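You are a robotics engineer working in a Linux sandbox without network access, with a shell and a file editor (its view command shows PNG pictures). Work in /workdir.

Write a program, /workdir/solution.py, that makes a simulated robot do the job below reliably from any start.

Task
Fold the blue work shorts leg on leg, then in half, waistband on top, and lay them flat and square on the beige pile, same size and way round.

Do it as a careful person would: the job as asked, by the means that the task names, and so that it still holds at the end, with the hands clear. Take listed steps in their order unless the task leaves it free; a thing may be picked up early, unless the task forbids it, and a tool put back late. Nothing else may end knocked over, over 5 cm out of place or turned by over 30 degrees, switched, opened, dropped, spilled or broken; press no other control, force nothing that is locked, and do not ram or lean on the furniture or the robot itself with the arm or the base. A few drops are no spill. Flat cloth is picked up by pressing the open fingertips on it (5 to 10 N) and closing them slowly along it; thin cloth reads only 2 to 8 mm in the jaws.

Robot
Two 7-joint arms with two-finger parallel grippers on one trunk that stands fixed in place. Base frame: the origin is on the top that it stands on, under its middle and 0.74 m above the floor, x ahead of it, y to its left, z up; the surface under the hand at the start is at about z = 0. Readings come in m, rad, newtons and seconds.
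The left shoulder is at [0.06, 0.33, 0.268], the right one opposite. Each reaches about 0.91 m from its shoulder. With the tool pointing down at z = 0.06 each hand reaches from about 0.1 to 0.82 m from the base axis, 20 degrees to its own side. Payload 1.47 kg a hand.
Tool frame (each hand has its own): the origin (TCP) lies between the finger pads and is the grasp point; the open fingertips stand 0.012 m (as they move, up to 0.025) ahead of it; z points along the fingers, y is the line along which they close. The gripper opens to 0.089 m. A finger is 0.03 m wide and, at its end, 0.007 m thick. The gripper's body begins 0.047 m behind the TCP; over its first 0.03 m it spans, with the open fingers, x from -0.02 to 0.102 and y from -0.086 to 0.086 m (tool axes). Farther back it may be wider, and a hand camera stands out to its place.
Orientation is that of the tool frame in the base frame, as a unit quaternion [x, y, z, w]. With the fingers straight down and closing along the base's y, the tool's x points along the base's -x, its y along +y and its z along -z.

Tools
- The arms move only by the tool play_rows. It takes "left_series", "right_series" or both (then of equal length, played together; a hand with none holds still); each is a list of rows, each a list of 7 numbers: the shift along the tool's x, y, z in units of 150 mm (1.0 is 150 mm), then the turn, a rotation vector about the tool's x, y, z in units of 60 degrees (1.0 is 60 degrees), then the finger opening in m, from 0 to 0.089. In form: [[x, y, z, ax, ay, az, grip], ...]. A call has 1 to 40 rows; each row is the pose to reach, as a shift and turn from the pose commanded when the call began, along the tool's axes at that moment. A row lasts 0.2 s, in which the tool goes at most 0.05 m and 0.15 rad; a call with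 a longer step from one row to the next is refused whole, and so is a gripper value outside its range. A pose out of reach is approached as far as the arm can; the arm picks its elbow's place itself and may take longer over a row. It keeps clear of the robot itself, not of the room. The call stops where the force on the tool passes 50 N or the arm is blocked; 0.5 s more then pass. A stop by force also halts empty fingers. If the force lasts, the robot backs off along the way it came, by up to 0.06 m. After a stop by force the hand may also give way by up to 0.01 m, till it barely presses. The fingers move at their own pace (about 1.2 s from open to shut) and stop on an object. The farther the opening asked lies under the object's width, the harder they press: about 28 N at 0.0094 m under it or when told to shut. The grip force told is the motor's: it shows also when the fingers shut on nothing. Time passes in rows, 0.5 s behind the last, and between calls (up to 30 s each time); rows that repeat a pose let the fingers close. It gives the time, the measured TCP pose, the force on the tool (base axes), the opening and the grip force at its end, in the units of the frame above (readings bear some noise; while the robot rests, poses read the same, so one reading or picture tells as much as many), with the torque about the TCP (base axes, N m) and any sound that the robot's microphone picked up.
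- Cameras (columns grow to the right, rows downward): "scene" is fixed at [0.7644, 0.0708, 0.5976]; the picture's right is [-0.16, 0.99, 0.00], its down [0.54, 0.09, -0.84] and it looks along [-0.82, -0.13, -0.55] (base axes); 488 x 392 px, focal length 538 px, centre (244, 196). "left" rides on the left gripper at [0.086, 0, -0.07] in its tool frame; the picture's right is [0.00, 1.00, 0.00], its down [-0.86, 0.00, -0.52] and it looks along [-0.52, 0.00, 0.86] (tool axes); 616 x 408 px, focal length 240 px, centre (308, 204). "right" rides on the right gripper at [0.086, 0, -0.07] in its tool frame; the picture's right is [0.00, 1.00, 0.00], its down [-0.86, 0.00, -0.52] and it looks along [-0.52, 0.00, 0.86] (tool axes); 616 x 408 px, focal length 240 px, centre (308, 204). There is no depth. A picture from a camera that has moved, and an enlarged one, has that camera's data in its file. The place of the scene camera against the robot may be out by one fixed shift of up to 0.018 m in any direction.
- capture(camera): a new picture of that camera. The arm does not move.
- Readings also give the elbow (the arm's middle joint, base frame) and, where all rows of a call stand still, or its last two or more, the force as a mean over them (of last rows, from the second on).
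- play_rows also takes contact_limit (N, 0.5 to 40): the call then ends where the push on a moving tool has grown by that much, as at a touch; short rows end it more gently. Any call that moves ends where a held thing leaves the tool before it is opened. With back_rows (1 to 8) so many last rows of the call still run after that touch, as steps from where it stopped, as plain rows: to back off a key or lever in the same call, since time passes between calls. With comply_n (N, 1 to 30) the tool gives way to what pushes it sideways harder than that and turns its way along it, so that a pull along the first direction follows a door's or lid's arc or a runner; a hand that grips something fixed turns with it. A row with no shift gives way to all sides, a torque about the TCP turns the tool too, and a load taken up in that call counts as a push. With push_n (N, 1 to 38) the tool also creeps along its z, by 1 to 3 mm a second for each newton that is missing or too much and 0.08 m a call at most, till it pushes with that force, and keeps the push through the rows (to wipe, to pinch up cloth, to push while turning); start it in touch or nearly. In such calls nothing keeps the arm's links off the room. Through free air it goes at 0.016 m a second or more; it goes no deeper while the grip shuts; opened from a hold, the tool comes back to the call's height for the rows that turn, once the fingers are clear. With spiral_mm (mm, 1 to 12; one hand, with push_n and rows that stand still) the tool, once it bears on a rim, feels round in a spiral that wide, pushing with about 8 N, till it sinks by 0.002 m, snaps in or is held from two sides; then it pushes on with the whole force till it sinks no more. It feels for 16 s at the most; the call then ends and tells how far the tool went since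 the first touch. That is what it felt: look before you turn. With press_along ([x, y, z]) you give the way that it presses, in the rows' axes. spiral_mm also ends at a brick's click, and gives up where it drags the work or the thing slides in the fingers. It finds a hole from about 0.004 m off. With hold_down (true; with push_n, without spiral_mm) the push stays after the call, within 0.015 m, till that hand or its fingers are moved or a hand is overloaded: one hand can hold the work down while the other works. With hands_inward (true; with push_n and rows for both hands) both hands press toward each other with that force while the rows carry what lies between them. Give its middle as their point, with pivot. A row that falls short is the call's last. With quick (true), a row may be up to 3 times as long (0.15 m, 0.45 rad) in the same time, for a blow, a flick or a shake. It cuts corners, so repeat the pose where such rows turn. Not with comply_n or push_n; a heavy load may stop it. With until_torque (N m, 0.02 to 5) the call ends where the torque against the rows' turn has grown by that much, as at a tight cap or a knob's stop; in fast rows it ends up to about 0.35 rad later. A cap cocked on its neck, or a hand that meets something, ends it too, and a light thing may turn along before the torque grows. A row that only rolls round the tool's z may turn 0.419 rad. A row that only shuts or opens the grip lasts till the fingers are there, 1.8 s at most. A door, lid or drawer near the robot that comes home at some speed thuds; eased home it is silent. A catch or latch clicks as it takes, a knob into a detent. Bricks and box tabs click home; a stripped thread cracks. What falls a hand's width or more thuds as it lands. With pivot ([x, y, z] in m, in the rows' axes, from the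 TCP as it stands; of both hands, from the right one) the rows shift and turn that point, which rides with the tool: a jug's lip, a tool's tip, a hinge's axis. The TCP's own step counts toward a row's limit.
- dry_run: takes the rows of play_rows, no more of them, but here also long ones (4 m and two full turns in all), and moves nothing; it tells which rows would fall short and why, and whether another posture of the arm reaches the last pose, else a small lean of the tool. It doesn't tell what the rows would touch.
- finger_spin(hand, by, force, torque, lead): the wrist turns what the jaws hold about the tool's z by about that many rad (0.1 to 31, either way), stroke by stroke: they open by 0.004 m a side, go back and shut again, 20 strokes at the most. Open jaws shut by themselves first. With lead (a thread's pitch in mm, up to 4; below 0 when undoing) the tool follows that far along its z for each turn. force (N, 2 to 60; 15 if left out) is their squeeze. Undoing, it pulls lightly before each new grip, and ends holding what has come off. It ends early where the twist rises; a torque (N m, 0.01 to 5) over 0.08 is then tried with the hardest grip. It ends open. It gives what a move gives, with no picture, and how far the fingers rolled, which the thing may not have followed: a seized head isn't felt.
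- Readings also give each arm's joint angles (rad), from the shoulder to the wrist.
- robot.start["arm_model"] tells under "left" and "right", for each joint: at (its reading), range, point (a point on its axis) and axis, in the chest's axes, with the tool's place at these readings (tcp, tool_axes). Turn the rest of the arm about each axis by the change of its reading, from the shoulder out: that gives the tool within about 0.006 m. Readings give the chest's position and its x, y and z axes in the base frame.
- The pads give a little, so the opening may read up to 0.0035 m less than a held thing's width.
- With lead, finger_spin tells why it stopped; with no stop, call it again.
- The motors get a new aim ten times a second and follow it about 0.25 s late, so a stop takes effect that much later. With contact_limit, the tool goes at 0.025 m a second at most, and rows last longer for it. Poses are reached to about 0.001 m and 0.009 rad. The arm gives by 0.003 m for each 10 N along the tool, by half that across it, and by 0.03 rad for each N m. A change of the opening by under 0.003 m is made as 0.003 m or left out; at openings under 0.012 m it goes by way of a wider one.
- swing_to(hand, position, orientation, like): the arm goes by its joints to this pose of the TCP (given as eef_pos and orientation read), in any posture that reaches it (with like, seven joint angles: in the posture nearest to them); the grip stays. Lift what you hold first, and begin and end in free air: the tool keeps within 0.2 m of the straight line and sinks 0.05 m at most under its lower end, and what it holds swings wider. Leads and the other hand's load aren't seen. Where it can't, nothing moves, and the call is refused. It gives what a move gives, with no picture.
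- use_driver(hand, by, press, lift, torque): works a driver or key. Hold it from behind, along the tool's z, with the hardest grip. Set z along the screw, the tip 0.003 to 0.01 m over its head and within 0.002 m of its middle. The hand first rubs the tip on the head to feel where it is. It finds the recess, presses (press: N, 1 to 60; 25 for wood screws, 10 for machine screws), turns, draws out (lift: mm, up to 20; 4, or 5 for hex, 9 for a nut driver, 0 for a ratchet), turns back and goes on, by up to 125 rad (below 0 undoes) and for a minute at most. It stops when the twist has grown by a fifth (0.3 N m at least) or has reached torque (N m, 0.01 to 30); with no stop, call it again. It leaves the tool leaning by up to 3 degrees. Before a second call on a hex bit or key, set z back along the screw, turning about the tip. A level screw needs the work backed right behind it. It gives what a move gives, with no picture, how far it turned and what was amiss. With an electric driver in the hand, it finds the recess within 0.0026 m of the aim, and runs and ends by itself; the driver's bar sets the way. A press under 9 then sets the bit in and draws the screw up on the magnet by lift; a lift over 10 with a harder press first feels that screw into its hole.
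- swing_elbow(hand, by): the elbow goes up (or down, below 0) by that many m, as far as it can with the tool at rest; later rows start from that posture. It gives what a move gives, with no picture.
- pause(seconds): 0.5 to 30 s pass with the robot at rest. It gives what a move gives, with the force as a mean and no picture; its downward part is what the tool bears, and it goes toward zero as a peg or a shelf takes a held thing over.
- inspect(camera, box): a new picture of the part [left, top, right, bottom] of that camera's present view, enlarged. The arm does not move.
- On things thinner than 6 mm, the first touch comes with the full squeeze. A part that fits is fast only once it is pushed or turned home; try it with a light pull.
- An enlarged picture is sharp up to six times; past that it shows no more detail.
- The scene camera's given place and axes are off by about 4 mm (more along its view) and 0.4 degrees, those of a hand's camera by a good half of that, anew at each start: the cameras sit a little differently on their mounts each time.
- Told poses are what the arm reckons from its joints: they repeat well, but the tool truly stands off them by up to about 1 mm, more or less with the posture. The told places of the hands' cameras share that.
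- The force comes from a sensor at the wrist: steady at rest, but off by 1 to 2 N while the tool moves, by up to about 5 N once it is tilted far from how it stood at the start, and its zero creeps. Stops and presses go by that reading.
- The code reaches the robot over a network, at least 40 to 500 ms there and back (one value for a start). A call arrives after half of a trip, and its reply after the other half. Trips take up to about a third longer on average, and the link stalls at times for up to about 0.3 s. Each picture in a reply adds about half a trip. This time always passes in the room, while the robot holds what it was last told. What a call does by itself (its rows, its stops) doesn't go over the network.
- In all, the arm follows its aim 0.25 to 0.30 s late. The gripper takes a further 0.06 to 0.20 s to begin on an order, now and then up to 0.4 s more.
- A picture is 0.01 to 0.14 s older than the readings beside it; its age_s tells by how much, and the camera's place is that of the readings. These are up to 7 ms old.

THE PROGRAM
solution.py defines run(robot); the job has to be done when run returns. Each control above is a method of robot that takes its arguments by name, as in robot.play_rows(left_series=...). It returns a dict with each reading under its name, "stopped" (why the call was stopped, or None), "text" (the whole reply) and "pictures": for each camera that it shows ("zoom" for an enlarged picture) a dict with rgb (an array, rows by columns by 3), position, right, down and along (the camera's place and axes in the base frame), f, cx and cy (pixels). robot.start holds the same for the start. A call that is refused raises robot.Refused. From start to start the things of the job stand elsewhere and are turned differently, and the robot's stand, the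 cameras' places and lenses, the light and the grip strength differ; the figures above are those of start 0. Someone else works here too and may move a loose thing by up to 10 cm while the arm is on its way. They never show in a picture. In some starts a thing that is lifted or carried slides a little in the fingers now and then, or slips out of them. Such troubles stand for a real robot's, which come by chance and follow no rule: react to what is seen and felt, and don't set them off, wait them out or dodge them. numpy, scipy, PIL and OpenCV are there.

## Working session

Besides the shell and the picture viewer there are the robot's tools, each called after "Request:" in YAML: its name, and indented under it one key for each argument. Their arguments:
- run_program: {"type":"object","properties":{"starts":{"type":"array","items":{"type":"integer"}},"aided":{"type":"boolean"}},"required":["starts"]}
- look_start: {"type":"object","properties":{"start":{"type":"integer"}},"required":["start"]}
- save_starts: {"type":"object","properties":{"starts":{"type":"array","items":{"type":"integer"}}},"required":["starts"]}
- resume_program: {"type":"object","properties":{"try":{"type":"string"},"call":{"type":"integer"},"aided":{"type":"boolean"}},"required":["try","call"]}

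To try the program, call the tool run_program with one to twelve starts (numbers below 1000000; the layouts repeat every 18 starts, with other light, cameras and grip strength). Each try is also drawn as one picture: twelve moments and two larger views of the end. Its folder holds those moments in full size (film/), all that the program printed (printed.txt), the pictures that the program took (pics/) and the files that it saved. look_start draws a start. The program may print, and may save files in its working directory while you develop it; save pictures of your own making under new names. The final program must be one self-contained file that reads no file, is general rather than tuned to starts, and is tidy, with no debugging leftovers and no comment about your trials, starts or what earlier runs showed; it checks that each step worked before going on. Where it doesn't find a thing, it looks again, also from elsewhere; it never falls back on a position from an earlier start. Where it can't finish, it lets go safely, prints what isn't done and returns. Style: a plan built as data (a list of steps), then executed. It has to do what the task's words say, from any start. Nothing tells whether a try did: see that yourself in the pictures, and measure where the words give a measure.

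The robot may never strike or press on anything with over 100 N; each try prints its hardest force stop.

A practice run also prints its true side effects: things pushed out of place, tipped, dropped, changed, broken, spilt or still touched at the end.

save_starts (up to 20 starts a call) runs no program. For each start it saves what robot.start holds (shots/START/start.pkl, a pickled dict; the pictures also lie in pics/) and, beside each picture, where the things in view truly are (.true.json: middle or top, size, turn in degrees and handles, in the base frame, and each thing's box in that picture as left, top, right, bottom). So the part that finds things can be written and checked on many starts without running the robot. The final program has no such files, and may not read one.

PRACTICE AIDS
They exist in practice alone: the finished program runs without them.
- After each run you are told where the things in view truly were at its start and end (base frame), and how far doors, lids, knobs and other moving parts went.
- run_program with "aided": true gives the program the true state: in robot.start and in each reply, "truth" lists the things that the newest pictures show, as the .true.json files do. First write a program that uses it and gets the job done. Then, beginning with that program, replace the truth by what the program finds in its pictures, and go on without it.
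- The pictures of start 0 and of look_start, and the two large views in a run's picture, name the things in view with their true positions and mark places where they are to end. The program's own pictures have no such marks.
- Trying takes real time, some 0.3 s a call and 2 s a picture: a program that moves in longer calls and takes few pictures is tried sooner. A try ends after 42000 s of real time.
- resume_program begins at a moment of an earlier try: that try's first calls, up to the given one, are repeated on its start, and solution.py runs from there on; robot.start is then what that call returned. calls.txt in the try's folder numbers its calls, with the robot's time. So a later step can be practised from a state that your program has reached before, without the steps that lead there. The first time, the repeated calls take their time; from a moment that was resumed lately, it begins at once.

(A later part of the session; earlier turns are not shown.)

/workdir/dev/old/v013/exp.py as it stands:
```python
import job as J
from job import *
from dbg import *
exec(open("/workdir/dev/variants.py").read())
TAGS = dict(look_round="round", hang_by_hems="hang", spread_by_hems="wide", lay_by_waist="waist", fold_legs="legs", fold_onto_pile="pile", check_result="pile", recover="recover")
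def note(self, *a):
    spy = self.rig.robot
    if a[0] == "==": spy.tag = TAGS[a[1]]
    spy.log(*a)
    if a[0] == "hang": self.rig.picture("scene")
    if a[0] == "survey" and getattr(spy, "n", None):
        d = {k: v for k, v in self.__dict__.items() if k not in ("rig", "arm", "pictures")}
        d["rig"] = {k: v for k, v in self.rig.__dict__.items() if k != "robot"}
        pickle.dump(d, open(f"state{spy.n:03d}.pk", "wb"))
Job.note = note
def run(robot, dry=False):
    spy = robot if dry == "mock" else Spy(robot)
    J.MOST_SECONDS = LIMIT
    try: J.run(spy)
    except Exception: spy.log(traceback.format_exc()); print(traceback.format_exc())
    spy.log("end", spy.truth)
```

```bash
cd /workdir; cat dev/fin.py; cat dev/exp.py; cat /tmp/clear.py | head -60; ls runs | tail -30; nproc
```

```text
"""fin.py run: the last picture of the camera over the pile, from above in the pile's true frame (poses from /tmp/piles.json)"""
import sys,glob,json; sys.path.insert(0,'/workdir/dev')
from see import *
from PIL import Image
def pic(f):
    p=json.load(open(f[:-4]+'.json')); p['rgb']=np.array(Image.open(f).convert('RGB')); return p
PILES={0:(0.309,-0.406,-91),1:(0.38,0.378,85),5:(0.359,0.24,100),7:(0.32,0.16,105),8:(0.308,0.163,83),9:(0.324,0.163,106),10:(0.354,0.248,74),12:(0.365,0.359,95),16:(0.375,0.363,80),17:(0.345,0.181,89),6:(0.357,0.121,109)}
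def true_pile(start):
    P=[t for g in glob.glob(f"/workdir/shots/{start%18}/pics/*.true.json") for t in json.load(open(g))['things'] if 'beige' in t['name'] and t['centre'][2]>0.02]
    x,y,a=(*P[0]['centre'][:2],P[0]['yaw']) if P else PILES[start%18]
    if start%18 in PILES: assert abs(np.array(PILES[start%18][:2])-(x,y)).max()<0.003
    return Frame((x,y),math.radians(a-90))
if __name__=="__main__":
  ims=[]; N=480; half=0.21; z=0.045
  for d in sum((sorted(glob.glob('/workdir/runs/'+g+'*')) for g in sys.argv[1:]),[]):
    fs=sorted(glob.glob(d+'/pics/*.png'))
    if not fs: continue
    start=int(d.split('start')[1]); F=true_pile(start); p=pic(fs[-1])
    r=2*half/N; u=half-r*np.arange(N); L=np.stack(np.meshgrid(u,u,indexing='ij'),-1); W=F.at(L)
    px=project(p,np.dstack([W,np.full(W.shape[:2],z)])).astype(np.float32)
    im=cv2.remap(p['rgb'],px,None,cv2.INTER_CUBIC)
    w=np.log((im[...,0]+4.)/(im[...,2]+4.)); m=largest(ndi.binary_opening(w<np.percentile(w,70)-0.35,iterations=2)); e=np.percentile(L[m],[0.1,99.9],axis=0) if m.any() else np.zeros((2,2))
    print(start,'s',(e[:,0]-(-0.139,0.139)).round(3),'w',(e[:,1]-(-0.1585,0.1585)).round(3),'size',(e[1]-e[0]-(0.278,0.317)).round(3))
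    im=np.clip(im*(210/np.percentile(im[...,2],90)),0,255).astype(np.uint8)
    pix=lambda q:((half-np.array(q))/r)[...,::-1].astype(np.int32)
    cv2.polylines(im,[pix(np.array([[1,1],[1,-1],[-1,-1],[-1,1]])*[0.139,0.1585])],True,(255,0,0),1)
    cv2.putText(im,d.split('/')[-1],(4,16),0,0.5,(255,0,0),2); ims.append(im)
  ims+=[0*ims[0]]*(-len(ims)%4)
  cv2.imwrite('/tmp/m.png',np.vstack([np.hstack(ims[i:i+4]) for i in range(0,len(ims),4)])[...,::-1])
import job as J
from job import *
from dbg import *
import glob, time
RESUME = None
exec(open("/workdir/dev/variants.py").read())
TAGS = dict(look_round="round", hang_by_hems="hang", spread_by_hems="wide", lay_by_waist="waist", fold_legs="legs", smooth_legs="legs", fold_onto_pile="pile", check_result="pile", recover="recover")
def note(self, *a):
    spy = self.rig.robot
    if a[0] == "==": spy.tag = TAGS.get(a[1], a[1])
    spy.log(*a)
    if a[0] == "hang": self.rig.picture("scene")
    if a[0] == "survey" and getattr(spy, "n", None):
        d = {k: v for k, v in self.__dict__.items() if k not in ("rig", "arm", "pictures")}
        d["rig"] = {k: v for k, v in self.rig.__dict__.items() if k != "robot"}
        pickle.dump(d, open(f"state{spy.n:03d}.pk", "wb"))
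Job.note = note
def load(spy, run, call):
    d = pickle.load(open(f"/workdir/runs/{run}/state{call:03d}.pk", "rb"))
    job, rig = Job.__new__(Job), Rig.__new__(Rig)
    rig.__dict__.update(d.pop("rig")); rig.robot = spy
    job.__dict__.update(loose_corners=[], hoisted_again=False); job.__dict__.update(d); job.rig, job.arm = rig, rig.arm
    spy.n, spy.last = call, rig.reading
    return job
KEEP = {}
_check = Job.check_result
def check_result(self):
    _check(self)
    if not PAT or not hasattr(self.rig.robot, "n"): return
    try:
        rig, h = self.rig, self.near
        rig.robot.tag = "pat"; rig.grip[h] = 0.07
        for w in (0.06, 0.225):
            p, yaw = self.closing(h, self.pile.at((FOLD - 0.025, w)), self.pile.across)
            rig.move({h: [self.arm[h].pose([*p, 0.15], yaw, True), self.arm[h].pose([*p, 0.085], yaw, True)]}, 0.2)
            rig.play({h: [rig.where(h)] * 8}, {h: [0.07] * 8}, push_n=8)
            rig.move({h: [self.arm[h].pose([*p, 0.13], yaw, True)]}, 0.1)
        self.survey(self.spot)
    except Exception: self.note(traceback.format_exc())
J.PLAN[-1] = (J.PLAN[-1][0], check_result)
def run(robot, dry=False):
    if dry != "mock" and "t" not in robot.start: robot.start["t"] = 0
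    spy = robot if dry == "mock" else Spy(robot)
    J.MOST_SECONDS = LIMIT; t0 = time.time()
    try:
        for f in sorted(glob.glob(f"/workdir/dev/queue/{START}_*.py")) if dry != "mock" else ():
            try: os.rename(f, f + ".done")
            except OSError: continue
            text = open(f + ".done").read(); spy.log("trial", f, time.ctime(), "\n" + text)
            exec(text, dict(globals(), spy=spy)); break
        else: J.run(spy)
    except Exception: spy.log(traceback.format_exc()); print(traceback.format_exc())
    spy.log("end", time.ctime(), time.time() - t0, spy.truth)
import sys,os; sys.path.insert(0,'/workdir/dev')
import mockrun as M
from mockrun import *
import io, contextlib
for layout in map(int,sys.argv[1:]):
    m=M.setup(layout); exp.START=layout+18; m.log=lambda *a: print(*a) if a[0] in ("TROUBLE","place") or "Traceback" in str(a[0]) else None
    keep={}
    init=Job.__init__
    def ini(s,r,init=init): init(s,r); keep['job']=s
    Job.__init__=ini
    buf=io.StringIO()
    with contextlib.redirect_stdout(buf): exp.run(m,"mock")
    Job.__init__=init
    job=keep['job']; out={}
    for i,(tag,t,q,err) in enumerate(m.trace):
        for h in err:
            a=job.arm[h]; L,H=a.links(q[h]); r=a.room(np.r_[L,H]).min(); pole=np.linalg.norm(L[:,:2]-MAST,axis=1).min()
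            o=out.setdefault((tag,h),[9,9,0,-9,0]); 
            if r<o[0]: o[0]=r; o[4]=t
            o[1]=min(o[1],pole); o[2]=max(o[2],err[h][0]); o[3]=max(o[3],q[h][1])
    print('LAYOUT',layout,job.rig.tucked,'t',round(m.t),[l for l in buf.getvalue().split('\n') if ' s: ' not in l and l], 'swings',len(getattr(m,'swings',[])))
    for h in HANDS: print('  ',h[0],' | '.join(f"{k[0]} r{min(v[0],0.999):.3f}@{v[4]:.0f} p{v[1]:.2f} e{v[2]:.3f} q{v[3]:.1f}" for k,v in out.items() if k[1]==h))
    if os.environ.get("W"):
        a0,b0=eval(os.environ["W"]); h=os.environ.get("H","left"); a=job.arm[h]
        for tag,t,q,err in m.trace:
            if a0<=t<=b0 and h in err:
                tcp,tool,P,X=a.forward(q[h]); L,H=a.links(q[h]); R=a.room(np.r_[L,H])
                print(tag,'%.1f'%t,'tcp',tcp.round(2),'el',P[3].round(2),'wr',P[4].round(2),'room %.3f'%R.min(),R.argmin(),'pole %.2f'%np.linalg.norm(L[:,:2]-MAST,axis=1).min(),'sw %.2f'%a.swivel(q[h]),q[h].round(1))
        print(getattr(m,"swings",[]))
023_start551
023_start553
023_start554
023_start555
024_start361
024_start540
025_start720
025_start721
025_start722
025_start723
025_start725
025_start726
025_start729
025_start732
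025_start734
025_start736
025_start737
025_start738
026_start140
026_start19
026_start37
026_start55
026_start554
026_start720
026_start721
026_start722
026_start729
026_start73
026_start734
026_start736
2
```

```bash
cd /workdir; tail -2 runs/026_start140/log.txt | cut -c1-1500; echo; cat runs/026_start140/printed.txt | tail -20; for d in runs/026_start*; do echo $d; grep "survey\|round \[" $d/log.txt | cut -c1-110 | tail -6; done
```

```text
[109 t228.9] rough 5.889119 11.0
[109 t228.9] end Tue Dec 29 20:50:51 2026 4718.455717802048 [{'name': 'blue work shorts', 'centre': [0.514, 0.316, 0.042], 'corners': [[0.701, 0.335, 0.04], [0.608, 0.483, 0.051], [0.313, 0.342, 0.042], [0.472, 0.15, 0.058]], 'top_z': 0.072, 'own_corners': [[0.601, 0.456, 0.034], [0.608, 0.483, 0.051], [0.446, 0.449, 0.052], [0.462, 0.445, 0.065]], 'lies_open': 0.31, 'neck': [0.319, 0.343, 0.059]}, {'name': 'folded beige work shorts', 'centre': [0.508, 0.339, 0.024], 'size': [0.317, 0.278, 0.016], 'yaw': 40.0, 'tilt': 0, 'foot_top_z': [0.016, 0.032]}, {'name': 'folded beige work shorts', 'centre': [0.509, 0.33, 0.008], 'size': [0.317, 0.278, 0.016], 'yaw': 38.0, 'tilt': 0, 'foot_top_z': [-0.003, 0.018]}]

0 s: find the pile and the shorts
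12 s: unfold the shorts in the air
62 s: spread them with the waistband flat
88 s: lay them flat by the waistband
126 s: fold leg on leg
172 s: smooth the upper leg
200 s: fold them in half and lay them on the pile
224 s: check that they lie square on the pile
size and edges are within 0.7 cm of the pile's; the shorts overhang it by 0.4 cm
Done: the shorts lie folded on the pile.
runs/026_start140
[43 t88.3] survey 0.1659875 [0.307 0.344] -0.8760332742021273 0.026010772250876387
[60 t125.8] survey 0.170275 [0.311 0.344] -0.8606688540032899 0.004016432293744104
[72 t150.9] survey 0.13290625 [0.311 0.344] -0.8598368128494194 0.004018835941750816
[82 t171.9] survey 0.08549375000000001 [0.311 0.345] -0.8665619522964381 0.004077368518156315
[96 t200.0] survey 0.08540625 [0.314 0.349] -0.8725304873634272 0.004623810894617771
[109 t228.9] survey 0.07355 [0.314 0.349] -0.8725304873634272 0.09741501566028721
runs/026_start19
[4 t7.7] round [0.255 0.116] [0.69  1.088] [0.234 0.232] -0.09738009935193404 1.0 [ 0.34 -0.1 ] [-0.  1.] 0.58
[42 t91.5] survey 0.1491125 [0.233 0.237] -0.09931019728659507 0.0034789923989623247
[58 t135.7] survey 0.18335625 [0.232 0.237] -0.10354409964556766 0.003541999681973288
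[68 t156.7] survey 0.14724375 [0.232 0.237] -0.1044215044458987 0.0035067070979407566
[80 t182.8] survey 0.09635 [0.233 0.237] -0.09831736742333419 0.0035931311580718857
[90 t203.6] survey 0.06196875 [0.235 0.241] -0.06974459303945402 0.003006225588643102
runs/026_start37
[7 t17.6] round [0.255 0.124] [0.69  1.088] [0.233 0.238] -0.10039326808038496 1.0 [ 0.34 -0.09] [-0.  1.] 0.5
[44 t106.0] survey 0.160775 [0.233 0.239] -0.10498296919393368 0.00441854241698979
[60 t149.4] survey 0.179175 [0.233 0.239] -0.1040001419689709 0.004434514384966062
[70 t171.5] survey 0.1444375 [0.234 0.238] -0.09699169951183784 0.004465913597930553
[82 t202.4] survey 0.09317500000000001 [0.234 0.239] -0.09583413521646733 0.004477760311879672
[96 t241.4] survey 0.06498125 [0.238 0.239] -0.06886911316515132 0.004084089920256912
runs/026_start55
[4 t7.5] round [0.255 0.124] [0.69  1.088] [0.233 0.235] -0.0993953043849487 1.0 [ 0.34 -0.09] [-0.  1.] 0.587
[42 t84.4] survey 0.162475 [0.233 0.239] -0.10132641841157586 0.0031203756570574517
[58 t117.9] survey 0.18482500000000002 [0.234 0.239] -0.09537161155251539 0.0032122968049032564
[68 t137.9] survey 0.14809375 [0.234 0.239] -0.09539501724951904 0.0032391498347426727
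[80 t161.8] survey 0.1005125 [0.234 0.239] -0.09557847470423475 0.0032147107234169066
[93 t190.1] survey 0.07825625 [0.234 0.239] -0.09557847470423475 0.11692105478511168
runs/026_start554
[59 t131.3] survey 0.16635625 [0.309 0.341] -0.8686575756079371 0.0027079188079893648
[62 t133.8] survey 0.1664875 [0.309 0.341] -0.8679768679024029 0.002657756417771826
[78 t171.3] survey 0.16935 [0.31  0.341] -0.8629103716582733 0.0033168329194776846
[90 t198.3] survey 0.13746875 [0.31 0.34] -0.8633881360465256 0.0032881066037173685
[100 t226.0] survey 0.09120625 [0.31  0.341] -0.8636930227100077 0.003390086223724891
[110 t250.0] survey 0.0667875 [0.311 0.34 ] -0.8257567597228821 0.003974614893149022
runs/026_start720
[4 t7.9] round [ 0.293 -0.165] [0.69  1.095] [ 0.449 -0.25 ] 3.121749517769816 1.0 [0.363 0.062] [ 0. -1.] 0.6
[45 t93.4] survey 0.1645 [ 0.448 -0.256] 3.1107946372147417 0.004731915404184195
[61 t132.8] survey 0.21073125 [ 0.449 -0.257] 3.1039247260304155 0.004595708330926936
[71 t153.1] survey 0.1521 [ 0.448 -0.256] 3.1091553130403113 0.0046220456918622255
[83 t180.9] survey 0.110875 [ 0.449 -0.256] 3.106120167218056 0.004724900768686254
[96 t212.1] survey 0.0753375 [ 0.449 -0.256] 3.106120167218056 inf
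runs/026_start721
[4 t7.4] round [0.248 0.124] [0.69  1.088] [0.227 0.239] -0.10093526150753895 1.0 [ 0.34 -0.1 ] [-0.  1.] 0.58
[44 t87.3] survey 0.16493750000000001 [0.229 0.242] -0.09782511762316481 0.004379339543447972
[63 t128.7] survey 0.20460625000000002 [0.229 0.241] -0.09457576798128997 0.004536127430814949
[75 t154.1] survey 0.15320625000000002 [0.229 0.242] -0.09737157724458001 0.004475642576996188
[87 t179.6] survey 0.09473125 [0.229 0.242] -0.09810713104986313 0.004533637360874066
[100 t212.1] survey 0.07383125 [0.229 0.242] -0.09810713104986313 0.11503833754325021
runs/026_start722
[7 t17.2] round [0.266 0.113] [0.69  1.103] [0.294 0.262] -0.4752360207465731 1.0 [ 0.351 -0.009] [0.695 0.719
[45 t111.1] survey 0.1681 [0.294 0.262] -0.4752360207465731 0.023594420906973067
[62 t159.1] survey 0.16376875000000002 [0.297 0.264] -0.4744259735326679 0.0039785022942006075
[74 t189.4] survey 0.12641875 [0.297 0.263] -0.4706707118394551 0.00392824109231852
[84 t218.1] survey 0.08605 [0.297 0.262] -0.4701804106202001 0.003930532626055608
[94 t242.4] survey 0.053275 [0.302 0.26 ] -0.4286551450335949 0.003718531111097968
runs/026_start729
[6 t11.6] round [ 0.255 -0.086] [0.69  1.103] [ 0.236 -0.019] 0.27145890189252864 1.0 [ 0.35 -0.29] [-0.  1.] 
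[51 t99.6] survey 0.180975 [ 0.236 -0.019] 0.26978941925939326 0.0037033277548880394
[72 t147.3] survey 0.17018750000000002 [ 0.236 -0.02 ] 0.2708661270196093 0.0036715340137523514
[82 t165.9] survey 0.13323125 [ 0.236 -0.02 ] 0.270869370810908 0.0036084176585809012
[94 t195.5] survey 0.0916 [ 0.236 -0.02 ] 0.2716815466990594 0.0037093848269141717
[113 t235.8] survey 0.07463750000000001 [ 0.236 -0.02 ] 0.2716815466990594 0.09282925779417524
runs/026_start73
[57 t124.8] survey 0.17324375 [0.232 0.236] -0.09762776828656072 0.003808878775594582
[61 t128.4] survey 0.17310625000000002 [0.232 0.236] -0.09752706542487388 0.0037931438254669913
[77 t175.4] survey 0.17343125 [0.233 0.236] -0.09499740113119515 0.0037695247955096527
[87 t195.7] survey 0.1384125 [0.233 0.236] -0.09494017553434375 0.0038126616473509404
[99 t221.9] survey 0.09393750000000001 [0.232 0.236] -0.09855172183776517 0.0037733650317954746
[109 t243.6] survey 0.0644125 [0.233 0.241] -0.07531327387323117 0.003365215459365876
runs/026_start734
[7 t16.4] round [0.265 0.117] [0.69  1.095] [0.305 0.346] -0.8845017723769306 1.0 [ 0.347 -0.01 ] [0.707 0.707
[44 t102.1] survey 0.167475 [0.305 0.346] -0.8845017723769306 0.023725857324614203
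[61 t139.4] survey 0.17335 [0.308 0.346] -0.8650072743035402 0.004178618437154656
[73 t171.8] survey 0.13503125000000002 [0.308 0.347] -0.8688878893165786 0.004267171715450615
[83 t195.3] survey 0.0889125 [0.308 0.346] -0.8677298588382172 0.00426104615404198
[93 t220.5] survey 0.0630125 [0.319 0.359] -0.7479883774363714 0.0046367315428253114
runs/026_start736
[7 t15.5] round [0.249 0.117] [0.698 1.095] [0.212 0.235] -0.1827487232130487 1.0 [ 0.347 -0.117] [-0.017  1. 
[45 t106.4] survey 0.17471875 [0.213 0.239] -0.18529584001459654 0.004628071987332345
[62 t152.2] survey 0.1967125 [0.213 0.237] -0.18279411479592333 0.004705983096031153
[74 t186.2] survey 0.14514375000000002 [0.214 0.238] -0.18468181764082914 0.004608761465056298
[84 t210.8] survey 0.085525 [0.213 0.238] -0.1857618891063897 0.004741307124730635
[94 t234.2] survey 0.0429375 [0.232 0.236] -0.02830005750401643 0.004554149759580156
```

```bash
cd /workdir; cp dev/wrapper.py.txt /tmp/wrapper.py; (time N=2 python3 /tmp/clear.py 1 14 0 9) 2>&1 | cut -c1-420
```

```text
LAYOUT 1 set() t 186 ['place 0.5900571789711545 [ 0.19 -0.18] 0.0', 'place 0.397081361697581 [ 0.25 -0.14] 0.17453292519943295', "size and edges are within 1.9 cm of the pile's; the shorts overhang it by 0.1 cm", 'Done: the shorts lie folded on the pile.'] swings 0
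   l round r0.203@13 p0.14 e0.000 q0.1 | hang r0.186@29 p0.23 e0.000 q0.2 | wide r0.203@83 p0.21 e0.000 q0.5 | waist r0.203@111 p0.19 e0.000 q0.6 | legs r0.153@153 p0.30 e0.000 q-0.2 | pile r0.110@173 p0.25 e0.000 q0.3
   r round r0.716@10 p0.22 e0.000 q-0.3 | hang r0.616@25 p0.24 e0.000 q0.4 | wide r0.690@67 p0.30 e0.000 q0.4 | waist r0.689@114 p0.29 e0.000 q0.4 | legs r0.465@156 p0.20 e0.000 q1.1 | pile r0.367@173 p0.18 e0.000 q0.9
LAYOUT 14 set() t 179 ['place -0.2561830965067965 [0.15 0.16] -0.08726646259971647', 'place 0.26738353303126117 [0.24 0.06] -0.6108652381980153', "size and edges are within 2.0 cm of the pile's; the shorts overhang it by 0.1 cm", 'Done: the shorts lie folded on the pile.'] swings 0
   l round r0.212@6 p0.22 e0.000 q-0.3 | hang r0.133@23 p0.25 e0.000 q0.1 | wide r0.076@68 p0.24 e0.000 q-0.1 | waist r0.212@104 p0.30 e0.000 q0.6 | legs r0.194@110 p0.30 e0.000 q-0.2 | pile r0.134@166 p0.32 e0.000 q0.6
   r round r0.604@3 p0.22 e0.000 q-0.7 | hang r0.509@20 p0.18 e0.000 q0.3 | wide r0.472@68 p0.19 e0.000 q0.3 | waist r0.507@107 p0.14 e0.000 q0.4 | legs r0.303@150 p0.16 e0.000 q1.1 | pile r0.346@166 p0.17 e0.000 q0.8
LAYOUT 0 set() t 178 ['place 0.5704942195516445 [0.24 0.1 ] 0.0', 'place 0.21814704336410537 [0.58 0.1 ] 3.2288591161895095', "size and edges are within 1.9 cm of the pile's; the shorts overhang it by 0.1 cm", 'Done: the shorts lie folded on the pile.'] swings 0
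   l round r0.781@0 p0.22 e0.000 q-0.5 | hang r0.703@18 p0.24 e0.000 q0.4 | wide r0.716@60 p0.30 e0.000 q0.4 | waist r0.728@106 p0.29 e0.000 q0.6 | legs r0.490@148 p0.16 e0.000 q1.0 | pile r0.439@164 p0.17 e0.000 q0.7
   r round r0.211@3 p0.22 e0.000 q-0.5 | hang r0.224@22 p0.23 e0.000 q0.3 | wide r0.252@75 p0.24 e0.000 q0.5 | waist r0.252@103 p0.21 e0.000 q0.8 | legs r0.195@145 p0.29 e0.000 q-0.2 | pile r0.145@164 p0.18 e0.000 q-0.1
LAYOUT 9 {'left'} t 721 ['place 0.6782608695652045 [ 0.15 -0.29] 0.0', 'place 0.3389876584997486 [ 0.28 -0.29] 0.08726646259971647', "size and edges are within 2.0 cm of the pile's; the shorts overhang it by 0.0 cm", 'trouble: the shorts do not match the pile', 'TROUBLE the shorts do not match the pile', 'place 0.6782608695652045 [ 0.15 -0.29] 0.0', 'place 0.3389876584997486 [ 0.28 -0.29] 0.08726646259971647', "size 
   l round r0.067@1 p0.14 e0.000 q0.2 | hang r0.120@28 p0.09 e0.000 q-0.4 | wide r0.097@95 p0.09 e0.000 q-0.7 | waist r0.097@131 p0.10 e0.000 q-0.3 | legs r0.097@174 p0.16 e0.000 q-0.7 | pile r0.097@210 p0.15 e0.000 q-0.3 | recover r0.097@216 p0.22 e0.000 q-0.8
   r round r0.521@7 p0.22 e0.000 q-0.4 | hang r0.538@13 p0.24 e0.000 q0.5 | wide r0.648@98 p0.26 e0.000 q0.4 | waist r0.633@134 p0.28 e0.000 q0.5 | legs r0.428@177 p0.26 e0.000 q1.0 | pile r0.411@200 p0.17 e0.000 q0.6 | recover r0.651@216 p0.34 e0.000 q-0.6

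real	1m16.237s
user	1m14.515s
sys	0m1.832s
```

```bash
cd /workdir; python3 dev/build.py && python3 /tmp/names.py | grep -v unused; python3 /tmp/names.py | head -20; python3 -m py_compile solution.py && wc -l solution.py; grep -n "note\|open(\|import " solution.py; awk 'length>140' solution.py | wc -l; cp solution.py dev/final_027.py; mkdir -p dev/old/v027; cp dev/core.py dev/see.py dev/job.py dev/old/v027/; diff dev/final_025.py solution.py
```

```text
lonely run
134
unused axes play
unused ticks move
unused ticks trace
unused x find_pile
unused y find_pile
unused height find_pile
unused p survey
unused point pinch
unused yaw pinch
unused widths pinch
unused least pinch
unused apart put_down
unused score pick_up
unused line keep_turns
unused rig lay_by_waist
unused hips lay_by_waist
unused p let_go
lonely run
134
1140 solution.py
7:import math
8:from contextlib import suppress
10:import cv2
11:import numpy as np
12:from scipy import ndimage as ndi
13:from scipy.optimize import least_squares
14:from scipy.spatial.transform import Rotation as Rot
0
41c41
< MOST_TROUBLES, FUSSY_SECONDS, MOST_SECONDS = 24, 560, 1400
---
> MOST_TROUBLES, FUSSY_SECONDS, MOST_SECONDS = 24, 900, 1450
545c545
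<         self.pile = self.loose_corner = None
---
>         self.pile, self.loose_corners, self.hoisted_again = None, [], False
674c674
<         rig, ways = self.rig, {}
---
>         rig, ways, self.hoisted_again = self.rig, {}, False
724c724,725
<         """Lifts the shorts by a corner known to be loose, or else by a broad outlying lobe, another one each time."""
---
>         """Lifts the shorts by the slimmer of the corners that were just let go, which is a hem's, or else by a broad
>         outlying lobe, another one each time."""
727,728c728,729
<         depth = depth_map(self.mask)
<         if self.loose_corner is not None:
---
>         depth, middle = depth_map(self.mask), GRID[self.mask].mean(0)
>         if len(self.loose_corners):
730c731
<             score = -np.linalg.norm(points - self.loose_corner, axis=1)
---
>             score = -np.linalg.norm(points - max(self.loose_corners, key=lambda c: np.linalg.norm(c - middle)), axis=1)
733c734
<             out = points - GRID[self.mask].mean(0)
---
>             out = points - middle
735c736
<         self.loose_corner, self.picks = None, self.picks + 1
---
>         self.loose_corners, self.picks = [], self.picks + 1
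800,804c801,806
<         rig.move({hand: [self.side_pose(hand, tip + [0.0, y * side, z]) for y, z in way]}, 0.15)
<         rig.set_grips({hand: 0.0})
<         if rig.read(hand, "width") > 0.001:
<             self.held.add(hand)
<             return True
---
>         with suppress(Short):
>             rig.move({hand: [self.side_pose(hand, tip + [0.0, y * side, z]) for y, z in way]}, 0.15)
>             rig.set_grips({hand: 0.0})
>             if rig.read(hand, "width") > 0.001:
>                 self.held.add(hand)
>                 return True
836,837c838
<             self.taker = OTHER[holder]
<             if self.take_lowest(self.taker):
---
>             if self.take_lowest(OTHER[holder]):
840c841
<                 self.hand_over(self.taker)
---
>                 self.hand_over(OTHER[holder])
939c940
<         self.loose_corner = frame.at((0.0, SIDE[self.taker] * half))
---
>         self.loose_corners = frame.at([(0.0, half), (0.0, -half)])
942c943
<         self.loose_corner, self.lays = None, 0
---
>         self.loose_corners, self.lays = [], 0
1015c1016
<         lower_edge = shorts.at((FOLD, self.edges(shorts, FOLD - 0.01)[1]))
---
>         self.lower_edge = shorts.at((FOLD, self.edges(shorts, FOLD - 0.01)[1]))
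1019a1021
>         self.folds += 1
1020a1023,1025
>     def check_legs(self):
>         """The legs have to make one strip of the right outline, without ridges."""
>         shorts = self.shorts
1022d1026
<         self.folds += 1
1028d1031
<         self.lower_edge = lower_edge
1031,1032c1034,1036
<         """Lifts the shorts at the line of the fold, so that both halves hang together, and lays them on the pile."""
<         shorts, pile, line = self.shorts, self.pile, FOLD - 0.006
---
>         """Lifts the shorts at the line of the fold, so that both halves hang together, and lays them on the pile.
>         The line is a little askew, which splays the legs as far as those of the pile."""
>         shorts, pile, line, skew = self.shorts, self.pile, FOLD - 0.006, 0.02
1036,1037c1040,1041
<         here = handed(shorts.at((line, grips.mean())), shorts.angle)
<         there = handed(pile.at((0.0, grips.mean() + 0.132 - (crease + seam) / 2)), pile.angle)
---
>         here = handed(shorts.at((line, grips.mean())), shorts.angle - skew * pile.side)
>         there = handed(pile.at((0.0, grips.mean() + 0.132 + skew * line - (crease + seam) / 2)), pile.angle - skew * pile.side)
1064c1068
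<         edges = np.percentile(self.pile.local(GRID[mask]), [0.2, 99.8], axis=0) - [(0.0, 0.0), (0.272, 0.305)]
---
>         edges = np.percentile(self.pile.local(GRID[mask]), [0.2, 99.8], axis=0) - [(0.0, 0.0), (0.272, 0.306)]
1082c1086,1087
<         if kept:
---
>         if kept and not self.hoisted_again:
>             self.hoisted_again = True
1085a1091
>         if kept:
1110a1117
>     ("check that the legs lie on each other", Job.check_legs),
```

Request:
run_program:
  starts: [900,901,902,904,906,907,908,911,913,914,915,916]
  aided: false

```text
start 900: the program ran to its end; ended at 581 s after 240 calls; force stops 0; side effects: none; picture: runs/027_start900/film.png
truly, at the start (base frame, m): blue work shorts middle [0.244, -0.018, 0.027], its own corners (two of the hem, then the upper outer ends) [[0.284, -0.059, 0.002], [0.29, 0.065, 0.001], [0.288, 0.008, 0.013], [0.333, -0.027, 0.001]], the middle of its top edge [0.282, 0.12, 0.034], 24% lying open; folded beige work shorts middle [0.309, -0.406, 0.024], turned -91.0 degrees; folded beige work shorts middle [0.301, -0.406, 0.008], turned -94.0 degrees; leaflet middle [0.761, 0.125, 0.133], turned 90.0 degrees
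truly, at the end (base frame, m): blue work shorts middle [0.289, -0.385, 0.044], its own corners (two of the hem, then the upper outer ends) [[0.349, -0.543, 0.05], [0.328, -0.534, 0.033], [0.417, -0.447, 0.054], [0.439, -0.413, 0.052]], the middle of its top edge [0.442, -0.289, 0.055], 30% lying open; folded beige work shorts middle [0.309, -0.412, 0.024], turned -91.0 degrees; folded beige work shorts middle [0.301, -0.41, 0.008], turned -94.0 degrees
0 s: find the pile and the shorts
13 s: unfold the shorts in the air
75 s: spread them with the waistband flat
106 s: lay them flat by the waistband
147 s: fold leg on leg
203 s: check that the legs lie on each other
203 s: fold them in half and lay them on the pile
230 s: check that they lie square on the pile
size and edges are within 2.3 cm of the pile's; the shorts overhang it by 0.9 cm
trouble: the shorts do not match the pile
240 s: unfold the shorts in the air
298 s: spread them with the waistband flat
326 s: lay them flat by the waistband
trouble: the waistband does not lie flat
377 s: unfold the shorts in the air
417 s: spread them with the waistband flat
447 s: lay them flat by the waistband
494 s: fold leg on leg
546 s: check that the legs lie on each other
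546 s: fold them in half and lay them on the pile
572 s: check that they lie square on the pile
size and edges are within 1.5 cm of the pile's; the shorts overhang it by 0.5 cm
Done: the shorts lie folded on the pile.

start 901: the program ran to its end; ended at 281 s after 116 calls; force stops 0; side effects: none; picture: runs/027_start901/film.png
truly, at the start (base frame, m): blue work shorts middle [0.359, -0.054, 0.027], its own corners (two of the hem, then the upper outer ends) [[0.335, -0.002, 0.001], [0.289, -0.118, 0.001], [0.31, -0.064, 0.013], [0.279, -0.017, 0.001]], the middle of its top edge [0.278, -0.172, 0.034], 24% lying open; folded beige work shorts middle [0.38, 0.378, 0.024], turned 85.0 degrees; folded beige work shorts middle [0.388, 0.373, 0.008], turned 82.0 degrees
truly, at the end (base frame, m): blue work shorts middle [0.403, 0.36, 0.043], its own corners (two of the hem, then the upper outer ends) [[0.386, 0.504, 0.033], [0.353, 0.53, 0.04], [0.26, 0.409, 0.05], [0.281, 0.404, 0.071]], the middle of its top edge [0.251, 0.238, 0.056], 30% lying open; folded beige work shorts middle [0.38, 0.378, 0.024], turned 85.0 degrees; folded beige work shorts middle [0.388, 0.373, 0.008], turned 82.0 degrees
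0 s: find the pile and the shorts
12 s: unfold the shorts in the air
57 s: spread them with the waistband flat
83 s: lay them flat by the waistband
trouble: the hips do not lie at their full width
160 s: lay them flat by the waistband
198 s: fold leg on leg
249 s: check that the legs lie on each other
249 s: fold them in half and lay them on the pile
274 s: check that they lie square on the pile
size and edges are within 0.9 cm of the pile's; the shorts overhang it by 0.5 cm
Done: the shorts lie folded on the pile.

start 902: the program ran to its end; ended at 191 s after 93 calls; force stops 0; side effects: none; picture: runs/027_start902/film.png
truly, at the start (base frame, m): blue work shorts middle [0.183, -0.095, 0.027], its own corners (two of the hem, then the upper outer ends) [[0.177, -0.037, 0.002], [0.096, -0.132, 0.001], [0.133, -0.088, 0.013], [0.119, -0.033, 0.001]], the middle of its top edge [0.069, -0.18, 0.033], 24% lying open; folded beige work shorts middle [0.482, 0.339, 0.024], turned 63.0 degrees; folded beige work shorts middle [0.484, 0.324, 0.008], turned 61.0 degrees
truly, at the end (base frame, m): blue work shorts middle [0.481, 0.311, 0.042], its own corners (two of the hem, then the upper outer ends) [[0.517, 0.464, 0.033], [0.493, 0.479, 0.045], [0.366, 0.414, 0.047], [0.386, 0.428, 0.052]], the middle of its top edge [0.296, 0.28, 0.055], 31% lying open; folded beige work shorts middle [0.482, 0.339, 0.024], turned 64.0 degrees; folded beige work shorts middle [0.484, 0.324, 0.008], turned 61.0 degrees
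0 s: find the pile and the shorts
11 s: unfold the shorts in the air
56 s: spread them with the waistband flat
82 s: lay them flat by the waistband
118 s: fold leg on leg
162 s: check that the legs lie on each other
162 s: fold them in half and lay them on the pile
185 s: check that they lie square on the pile
size and edges are within 1.0 cm of the pile's; the shorts overhang it by 1.0 cm
Done: the shorts lie folded on the pile.

start 904: the program ran to its end; ended at 307 s after 133 calls; force stops 0; side effects: none; picture: runs/027_start904/film.png
truly, at the start (base frame, m): blue work shorts middle [0.351, -0.213, 0.027], its own corners (two of the hem, then the upper outer ends) [[0.311, -0.172, 0.002], [0.306, -0.296, 0.001], [0.307, -0.239, 0.013], [0.262, -0.204, 0.001]], the middle of its top edge [0.314, -0.351, 0.034], 24% lying open; folded beige work shorts middle [0.349, 0.238, 0.024], turned 78.0 degrees; folded beige work shorts middle [0.351, 0.228, 0.008], turned 75.0 degrees
truly, at the end (base frame, m): blue work shorts middle [0.358, 0.213, 0.043], its own corners (two of the hem, then the upper outer ends) [[0.342, 0.375, 0.034], [0.327, 0.395, 0.045], [0.217, 0.275, 0.049], [0.243, 0.276, 0.052]], the middle of its top edge [0.199, 0.11, 0.058], 31% lying open; folded beige work shorts middle [0.349, 0.238, 0.024], turned 78.0 degrees; folded beige work shorts middle [0.351, 0.228, 0.008], turned 75.0 degrees
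0 s: find the pile and the shorts
17 s: unfold the shorts in the air
75 s: spread them with the waistband flat
112 s: lay them flat by the waistband
trouble: the cloth lies in ridges
163 s: lay them flat by the waistband
217 s: fold leg on leg
271 s: check that the legs lie on each other
271 s: fold them in half and lay them on the pile
299 s: check that they lie square on the pile
size and edges are within 0.9 cm of the pile's; the shorts overhang it by 0.9 cm
Done: the shorts lie folded on the pile.

start 906: the program ran to its end; ended at 326 s after 146 calls; force stops 0; side effects: none; picture: runs/027_start906/film.png
truly, at the start (base frame, m): blue work shorts middle [0.318, -0.282, 0.027], its own corners (two of the hem, then the upper outer ends) [[0.27, -0.25, 0.001], [0.291, -0.372, 0.001], [0.281, -0.315, 0.013], [0.23, -0.291, 0.001]], the middle of its top edge [0.31, -0.424, 0.034], 24% lying open; folded beige work shorts middle [0.357, 0.121, 0.024], turned 109.0 degrees; folded beige work shorts middle [0.368, 0.112, 0.008], turned 106.0 degrees
truly, at the end (base frame, m): blue work shorts middle [0.379, 0.102, 0.043], its own corners (two of the hem, then the upper outer ends) [[0.309, 0.225, 0.033], [0.262, 0.235, 0.045], [0.229, 0.094, 0.048], [0.224, 0.112, 0.048]], the middle of its top edge [0.268, -0.058, 0.06], 31% lying open; folded beige work shorts middle [0.357, 0.121, 0.024], turned 109.0 degrees; folded beige work shorts middle [0.368, 0.112, 0.008], turned 106.0 degrees
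0 s: find the pile and the shorts
18 s: unfold the shorts in the air
100 s: spread them with the waistband flat
132 s: lay them flat by the waistband
trouble: the cloth lies in ridges
183 s: lay them flat by the waistband
236 s: fold leg on leg
286 s: check that the legs lie on each other
286 s: fold them in half and lay them on the pile
317 s: check that they lie square on the pile
size and edges are within 0.9 cm of the pile's; the shorts overhang it by 0.8 cm
Done: the shorts lie folded on the pile.

start 907: the program ran to its end; ended at 280 s after 132 calls; force stops 0; side effects: none; picture: runs/027_start907/film.png
truly, at the start (base frame, m): blue work shorts middle [0.257, -0.231, 0.027], its own corners (two of the hem, then the upper outer ends) [[0.221, -0.186, 0.001], [0.205, -0.31, 0.001], [0.212, -0.252, 0.013], [0.17, -0.214, 0.001]], the middle of its top edge [0.208, -0.365, 0.033], 24% lying open; folded beige work shorts middle [0.32, 0.16, 0.024], turned 105.0 degrees; folded beige work shorts middle [0.328, 0.153, 0.008], turned 102.0 degrees
truly, at the end (base frame, m): blue work shorts middle [0.344, 0.147, 0.043], its own corners (two of the hem, then the upper outer ends) [[0.252, 0.259, 0.034], [0.232, 0.295, 0.049], [0.194, 0.154, 0.046], [0.204, 0.172, 0.059]], the middle of its top edge [0.235, -0.003, 0.057], 29% lying open; folded beige work shorts middle [0.32, 0.16, 0.024], turned 105.0 degrees; folded beige work shorts middle [0.328, 0.153, 0.008], turned 102.0 degrees
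truly, parts that move: lift winch crank turns from 0 (shut) to 360 (open) degrees: 0 at the start, 0 to 0 on the way, 0 at the end
0 s: find the pile and the shorts
15 s: unfold the shorts in the air
74 s: spread them with the waistband flat
103 s: lay them flat by the waistband
trouble: the hips do not lie at their full width
150 s: lay them flat by the waistband
192 s: fold leg on leg
242 s: check that the legs lie on each other
242 s: fold them in half and lay them on the pile
272 s: check that they lie square on the pile
size and edges are within 1.0 cm of the pile's; the shorts overhang it by 0.0 cm
Done: the shorts lie folded on the pile.

start 908: the program ran to its end; ended at 250 s after 110 calls; force stops 0; side effects: none; picture: runs/027_start908/film.png
truly, at the start (base frame, m): blue work shorts middle [0.331, -0.288, 0.027], its own corners (two of the hem, then the upper outer ends) [[0.288, -0.25, 0.002], [0.293, -0.375, 0.001], [0.29, -0.317, 0.013], [0.242, -0.287, 0.001]], the middle of its top edge [0.305, -0.429, 0.034], 24% lying open; folded beige work shorts middle [0.308, 0.163, 0.024], turned 83.0 degrees; folded beige work shorts middle [0.315, 0.155, 0.008], turned 81.0 degrees
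truly, at the end (base frame, m): blue work shorts middle [0.324, 0.134, 0.041], its own corners (two of the hem, then the upper outer ends) [[0.301, 0.282, 0.033], [0.281, 0.305, 0.06], [0.183, 0.198, 0.046], [0.199, 0.219, 0.058]], the middle of its top edge [0.155, 0.051, 0.058], 31% lying open; folded beige work shorts middle [0.308, 0.163, 0.024], turned 83.0 degrees; folded beige work shorts middle [0.315, 0.155, 0.008], turned 81.0 degrees
0 s: find the pile and the shorts
16 s: unfold the shorts in the air
79 s: spread them with the waistband flat
110 s: lay them flat by the waistband
164 s: fold leg on leg
214 s: check that the legs lie on each other
214 s: fold them in half and lay them on the pile
244 s: check that they lie square on the pile
size and edges are within 1.2 cm of the pile's; the shorts overhang it by 0.7 cm
Done: the shorts lie folded on the pile.

start 911: the program ran to its end; ended at 556 s after 247 calls; force stops 0; side effects: none; picture: runs/027_start911/film.png
truly, at the start (base frame, m): blue work shorts middle [0.266, -0.338, 0.027], its own corners (two of the hem, then the upper outer ends) [[0.24, -0.287, 0.001], [0.199, -0.405, 0.001], [0.217, -0.35, 0.013], [0.184, -0.304, 0.001]], the middle of its top edge [0.191, -0.459, 0.034], 24% lying open; folded beige work shorts middle [0.311, 0.192, 0.024], turned 93.0 degrees; folded beige work shorts middle [0.319, 0.193, 0.008], turned 90.0 degrees
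truly, at the end (base frame, m): blue work shorts middle [0.335, 0.174, 0.044], its own corners (two of the hem, then the upper outer ends) [[0.279, 0.313, 0.033], [0.243, 0.347, 0.034], [0.192, 0.215, 0.047], [0.2, 0.219, 0.059]], the middle of its top edge [0.199, 0.044, 0.056], 29% lying open; folded beige work shorts middle [0.311, 0.192, 0.024], turned 93.0 degrees; folded beige work shorts middle [0.319, 0.193, 0.008], turned 90.0 degrees
0 s: find the pile and the shorts
16 s: unfold the shorts in the air
82 s: spread them with the waistband flat
116 s: lay them flat by the waistband
167 s: fold leg on leg
222 s: check that the legs lie on each other
222 s: fold them in half and lay them on the pile
254 s: check that they lie square on the pile
size and edges are within 8.0 cm of the pile's; the shorts overhang it by 8.0 cm
trouble: the shorts do not match the pile
263 s: unfold the shorts in the air
301 s: spread them with the waistband flat
trouble: the waistband does not lie flat
340 s: unfold the shorts in the air
376 s: spread them with the waistband flat
411 s: lay them flat by the waistband
463 s: fold leg on leg
513 s: check that the legs lie on each other
513 s: fold them in half and lay them on the pile
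547 s: check that they lie square on the pile
size and edges are within 1.4 cm of the pile's; the shorts overhang it by 0.0 cm
Done: the shorts lie folded on the pile.

start 913: the program ran to its end; ended at 384 s after 168 calls; force stops 0; side effects: none; picture: runs/027_start913/film.png
truly, at the start (base frame, m): blue work shorts middle [0.276, -0.292, 0.027], its own corners (two of the hem, then the upper outer ends) [[0.23, -0.256, 0.002], [0.241, -0.379, 0.001], [0.236, -0.322, 0.013], [0.187, -0.294, 0.001]], the middle of its top edge [0.256, -0.433, 0.034], 24% lying open; folded beige work shorts middle [0.309, 0.158, 0.024], turned 105.0 degrees; folded beige work shorts middle [0.317, 0.151, 0.008], turned 103.0 degrees
truly, at the end (base frame, m): blue work shorts middle [0.332, 0.144, 0.042], its own corners (two of the hem, then the upper outer ends) [[0.214, 0.298, 0.042], [0.261, 0.293, 0.033], [0.19, 0.154, 0.058], [0.177, 0.134, 0.045]], the middle of its top edge [0.226, -0.013, 0.057], 31% lying open; folded beige work shorts middle [0.309, 0.158, 0.024], turned 105.0 degrees; folded beige work shorts middle [0.317, 0.151, 0.008], turned 103.0 degrees
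0 s: find the pile and the shorts
16 s: unfold the shorts in the air
78 s: spread them with the waistband flat
trouble: the waistband does not lie flat
112 s: unfold the shorts in the air
152 s: spread them with the waistband flat
182 s: lay them flat by the waistband
trouble: the hips do not lie at their full width
236 s: lay them flat by the waistband
288 s: fold leg on leg
340 s: check that the legs lie on each other
340 s: fold them in half and lay them on the pile
375 s: check that they lie square on the pile
size and edges are within 0.8 cm of the pile's; the shorts overhang it by 0.4 cm
Done: the shorts lie folded on the pile.

start 914: the program ran to its end; ended at 494 s after 233 calls; force stops 0; side effects: none; picture: runs/027_start914/film.png
truly, at the start (base frame, m): blue work shorts middle [0.182, -0.078, 0.027], its own corners (two of the hem, then the upper outer ends) [[0.175, -0.02, 0.002], [0.095, -0.116, 0.001], [0.132, -0.071, 0.013], [0.117, -0.017, 0.001]], the middle of its top edge [0.068, -0.164, 0.033], 24% lying open; folded beige work shorts middle [0.507, 0.339, 0.024], turned 40.0 degrees; folded beige work shorts middle [0.509, 0.33, 0.008], turned 38.0 degrees
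truly, at the end (base frame, m): blue work shorts middle [0.507, 0.318, 0.043], its own corners (two of the hem, then the upper outer ends) [[0.592, 0.447, 0.034], [0.608, 0.483, 0.022], [0.447, 0.462, 0.057], [0.443, 0.431, 0.066]], the middle of its top edge [0.306, 0.34, 0.051], 31% lying open; folded beige work shorts middle [0.508, 0.34, 0.024], turned 40.0 degrees; folded beige work shorts middle [0.509, 0.33, 0.008], turned 38.0 degrees
0 s: find the pile and the shorts
18 s: unfold the shorts in the air
78 s: spread them with the waistband flat
104 s: lay them flat by the waistband
trouble: the hips do not lie at their full width
144 s: lay them flat by the waistband
183 s: fold leg on leg
230 s: check that the legs lie on each other
230 s: fold them in half and lay them on the pile
256 s: check that they lie square on the pile
size and edges are within 2.1 cm of the pile's; the shorts overhang it by 2.0 cm
trouble: the shorts do not match the pile
262 s: unfold the shorts in the air
310 s: spread them with the waistband flat
334 s: lay them flat by the waistband
trouble: the hips do not lie at their full width
376 s: lay them flat by the waistband
413 s: fold leg on leg
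464 s: check that the legs lie on each other
464 s: fold them in half and lay them on the pile
489 s: check that they lie square on the pile
size and edges are within 0.5 cm of the pile's; the shorts overhang it by 0.5 cm
Done: the shorts lie folded on the pile.

start 915: the program ran to its end; ended at 229 s after 109 calls; force stops 0; side effects: none; picture: runs/027_start915/film.png
truly, at the start (base frame, m): blue work shorts middle [0.341, -0.372, 0.027], its own corners (two of the hem, then the upper outer ends) [[0.302, -0.33, 0.001], [0.293, -0.454, 0.001], [0.297, -0.397, 0.013], [0.252, -0.361, 0.001]], the middle of its top edge [0.3, -0.509, 0.033], 24% lying open; folded beige work shorts middle [0.326, 0.161, 0.024], turned 78.0 degrees; folded beige work shorts middle [0.328, 0.152, 0.008], turned 76.0 degrees
truly, at the end (base frame, m): blue work shorts middle [0.34, 0.135, 0.042], its own corners (two of the hem, then the upper outer ends) [[0.319, 0.278, 0.034], [0.292, 0.313, 0.038], [0.21, 0.209, 0.045], [0.222, 0.226, 0.051]], the middle of its top edge [0.166, 0.059, 0.054], 30% lying open; folded beige work shorts middle [0.326, 0.161, 0.024], turned 78.0 degrees; folded beige work shorts middle [0.328, 0.152, 0.008], turned 76.0 degrees
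truly, parts that move: lift winch crank turns from 0 (shut) to 360 (open) degrees: 0 at the start, 0 to 0 on the way, 0 at the end
0 s: find the pile and the shorts
16 s: unfold the shorts in the air
70 s: spread them with the waistband flat
99 s: lay them flat by the waistband
146 s: fold leg on leg
193 s: check that the legs lie on each other
193 s: fold them in half and lay them on the pile
221 s: check that they lie square on the pile
size and edges are within 1.7 cm of the pile's; the shorts overhang it by 0.5 cm
Done: the shorts lie folded on the pile.

start 916: the program ran to its end; ended at 582 s after 231 calls; force stops 0; side effects: none; picture: runs/027_start916/film.png
truly, at the start (base frame, m): blue work shorts middle [0.286, -0.116, 0.027], its own corners (two of the hem, then the upper outer ends) [[0.238, -0.085, 0.002], [0.261, -0.207, 0.001], [0.249, -0.15, 0.013], [0.198, -0.127, 0.001]], the middle of its top edge [0.281, -0.258, 0.033], 24% lying open; folded beige work shorts middle [0.375, 0.363, 0.024], turned 80.0 degrees; folded beige work shorts middle [0.379, 0.354, 0.008], turned 78.0 degrees
truly, at the end (base frame, m): blue work shorts middle [0.392, 0.341, 0.042], its own corners (two of the hem, then the upper outer ends) [[0.362, 0.52, 0.033], [0.373, 0.491, 0.033], [0.28, 0.418, 0.063], [0.256, 0.402, 0.034]], the middle of its top edge [0.218, 0.256, 0.055], 30% lying open; folded beige work shorts middle [0.375, 0.363, 0.024], turned 80.0 degrees; folded beige work shorts middle [0.379, 0.354, 0.008], turned 78.0 degrees
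0 s: find the pile and the shorts
20 s: unfold the shorts in the air
98 s: spread them with the waistband flat
128 s: lay them flat by the waistband
trouble: the hips do not lie at their full width
180 s: lay them flat by the waistband
trouble: the hips do not lie at their full width
229 s: lay them flat by the waistband
trouble: the hips do not lie at their full width
282 s: lay them flat by the waistband
trouble: the hips do not lie at their full width
331 s: unfold the shorts in the air
367 s: spread them with the waistband flat
396 s: lay them flat by the waistband
trouble: the legs do not lie flat
444 s: lay them flat by the waistband
489 s: fold leg on leg
547 s: check that the legs lie on each other
547 s: fold them in half and lay them on the pile
574 s: check that they lie square on the pile
size and edges are within 0.7 cm of the pile's; the shorts overhang it by 0.5 cm
Done: the shorts lie folded on the pile.
```

```bash
cd /workdir; cmp solution.py dev/final_027.py && echo same; python3 dev/fin.py 027
```

```text
same
900 s [0.004 0.004] w [ 0.011 -0.011] size [-0.001 -0.021]
901 s [0.017 0.007] w [ 0.007 -0.006] size [-0.01  -0.013]
902 s [-0.007 -0.009] w [ 0.002 -0.012] size [-0.002 -0.013]
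904 s [ 0.003 -0.003] w [-0.001 -0.006] size [-0.007 -0.006]
906 s [-0.008 -0.007] w [-0.004 -0.013] size [ 0.001 -0.009]
907 s [0.016 0.003] w [ 0.006 -0.004] size [-0.013 -0.01 ]
908 s [-0.     0.004] w [-0.009 -0.02 ] size [ 0.004 -0.012]
911 s [0.023 0.005] w [ 0.009 -0.011] size [-0.017 -0.02 ]
913 s [ 0.002 -0.002] w [ 0.    -0.003] size [-0.004 -0.003]
914 s [ 0.002 -0.002] w [ 0.006 -0.001] size [-0.003 -0.007]
915 s [0.007 0.003] w [ 0.    -0.021] size [-0.004 -0.021]
916 s [0.006 0.008] w [ 0.005 -0.005] size [ 0.002 -0.01 ]
```

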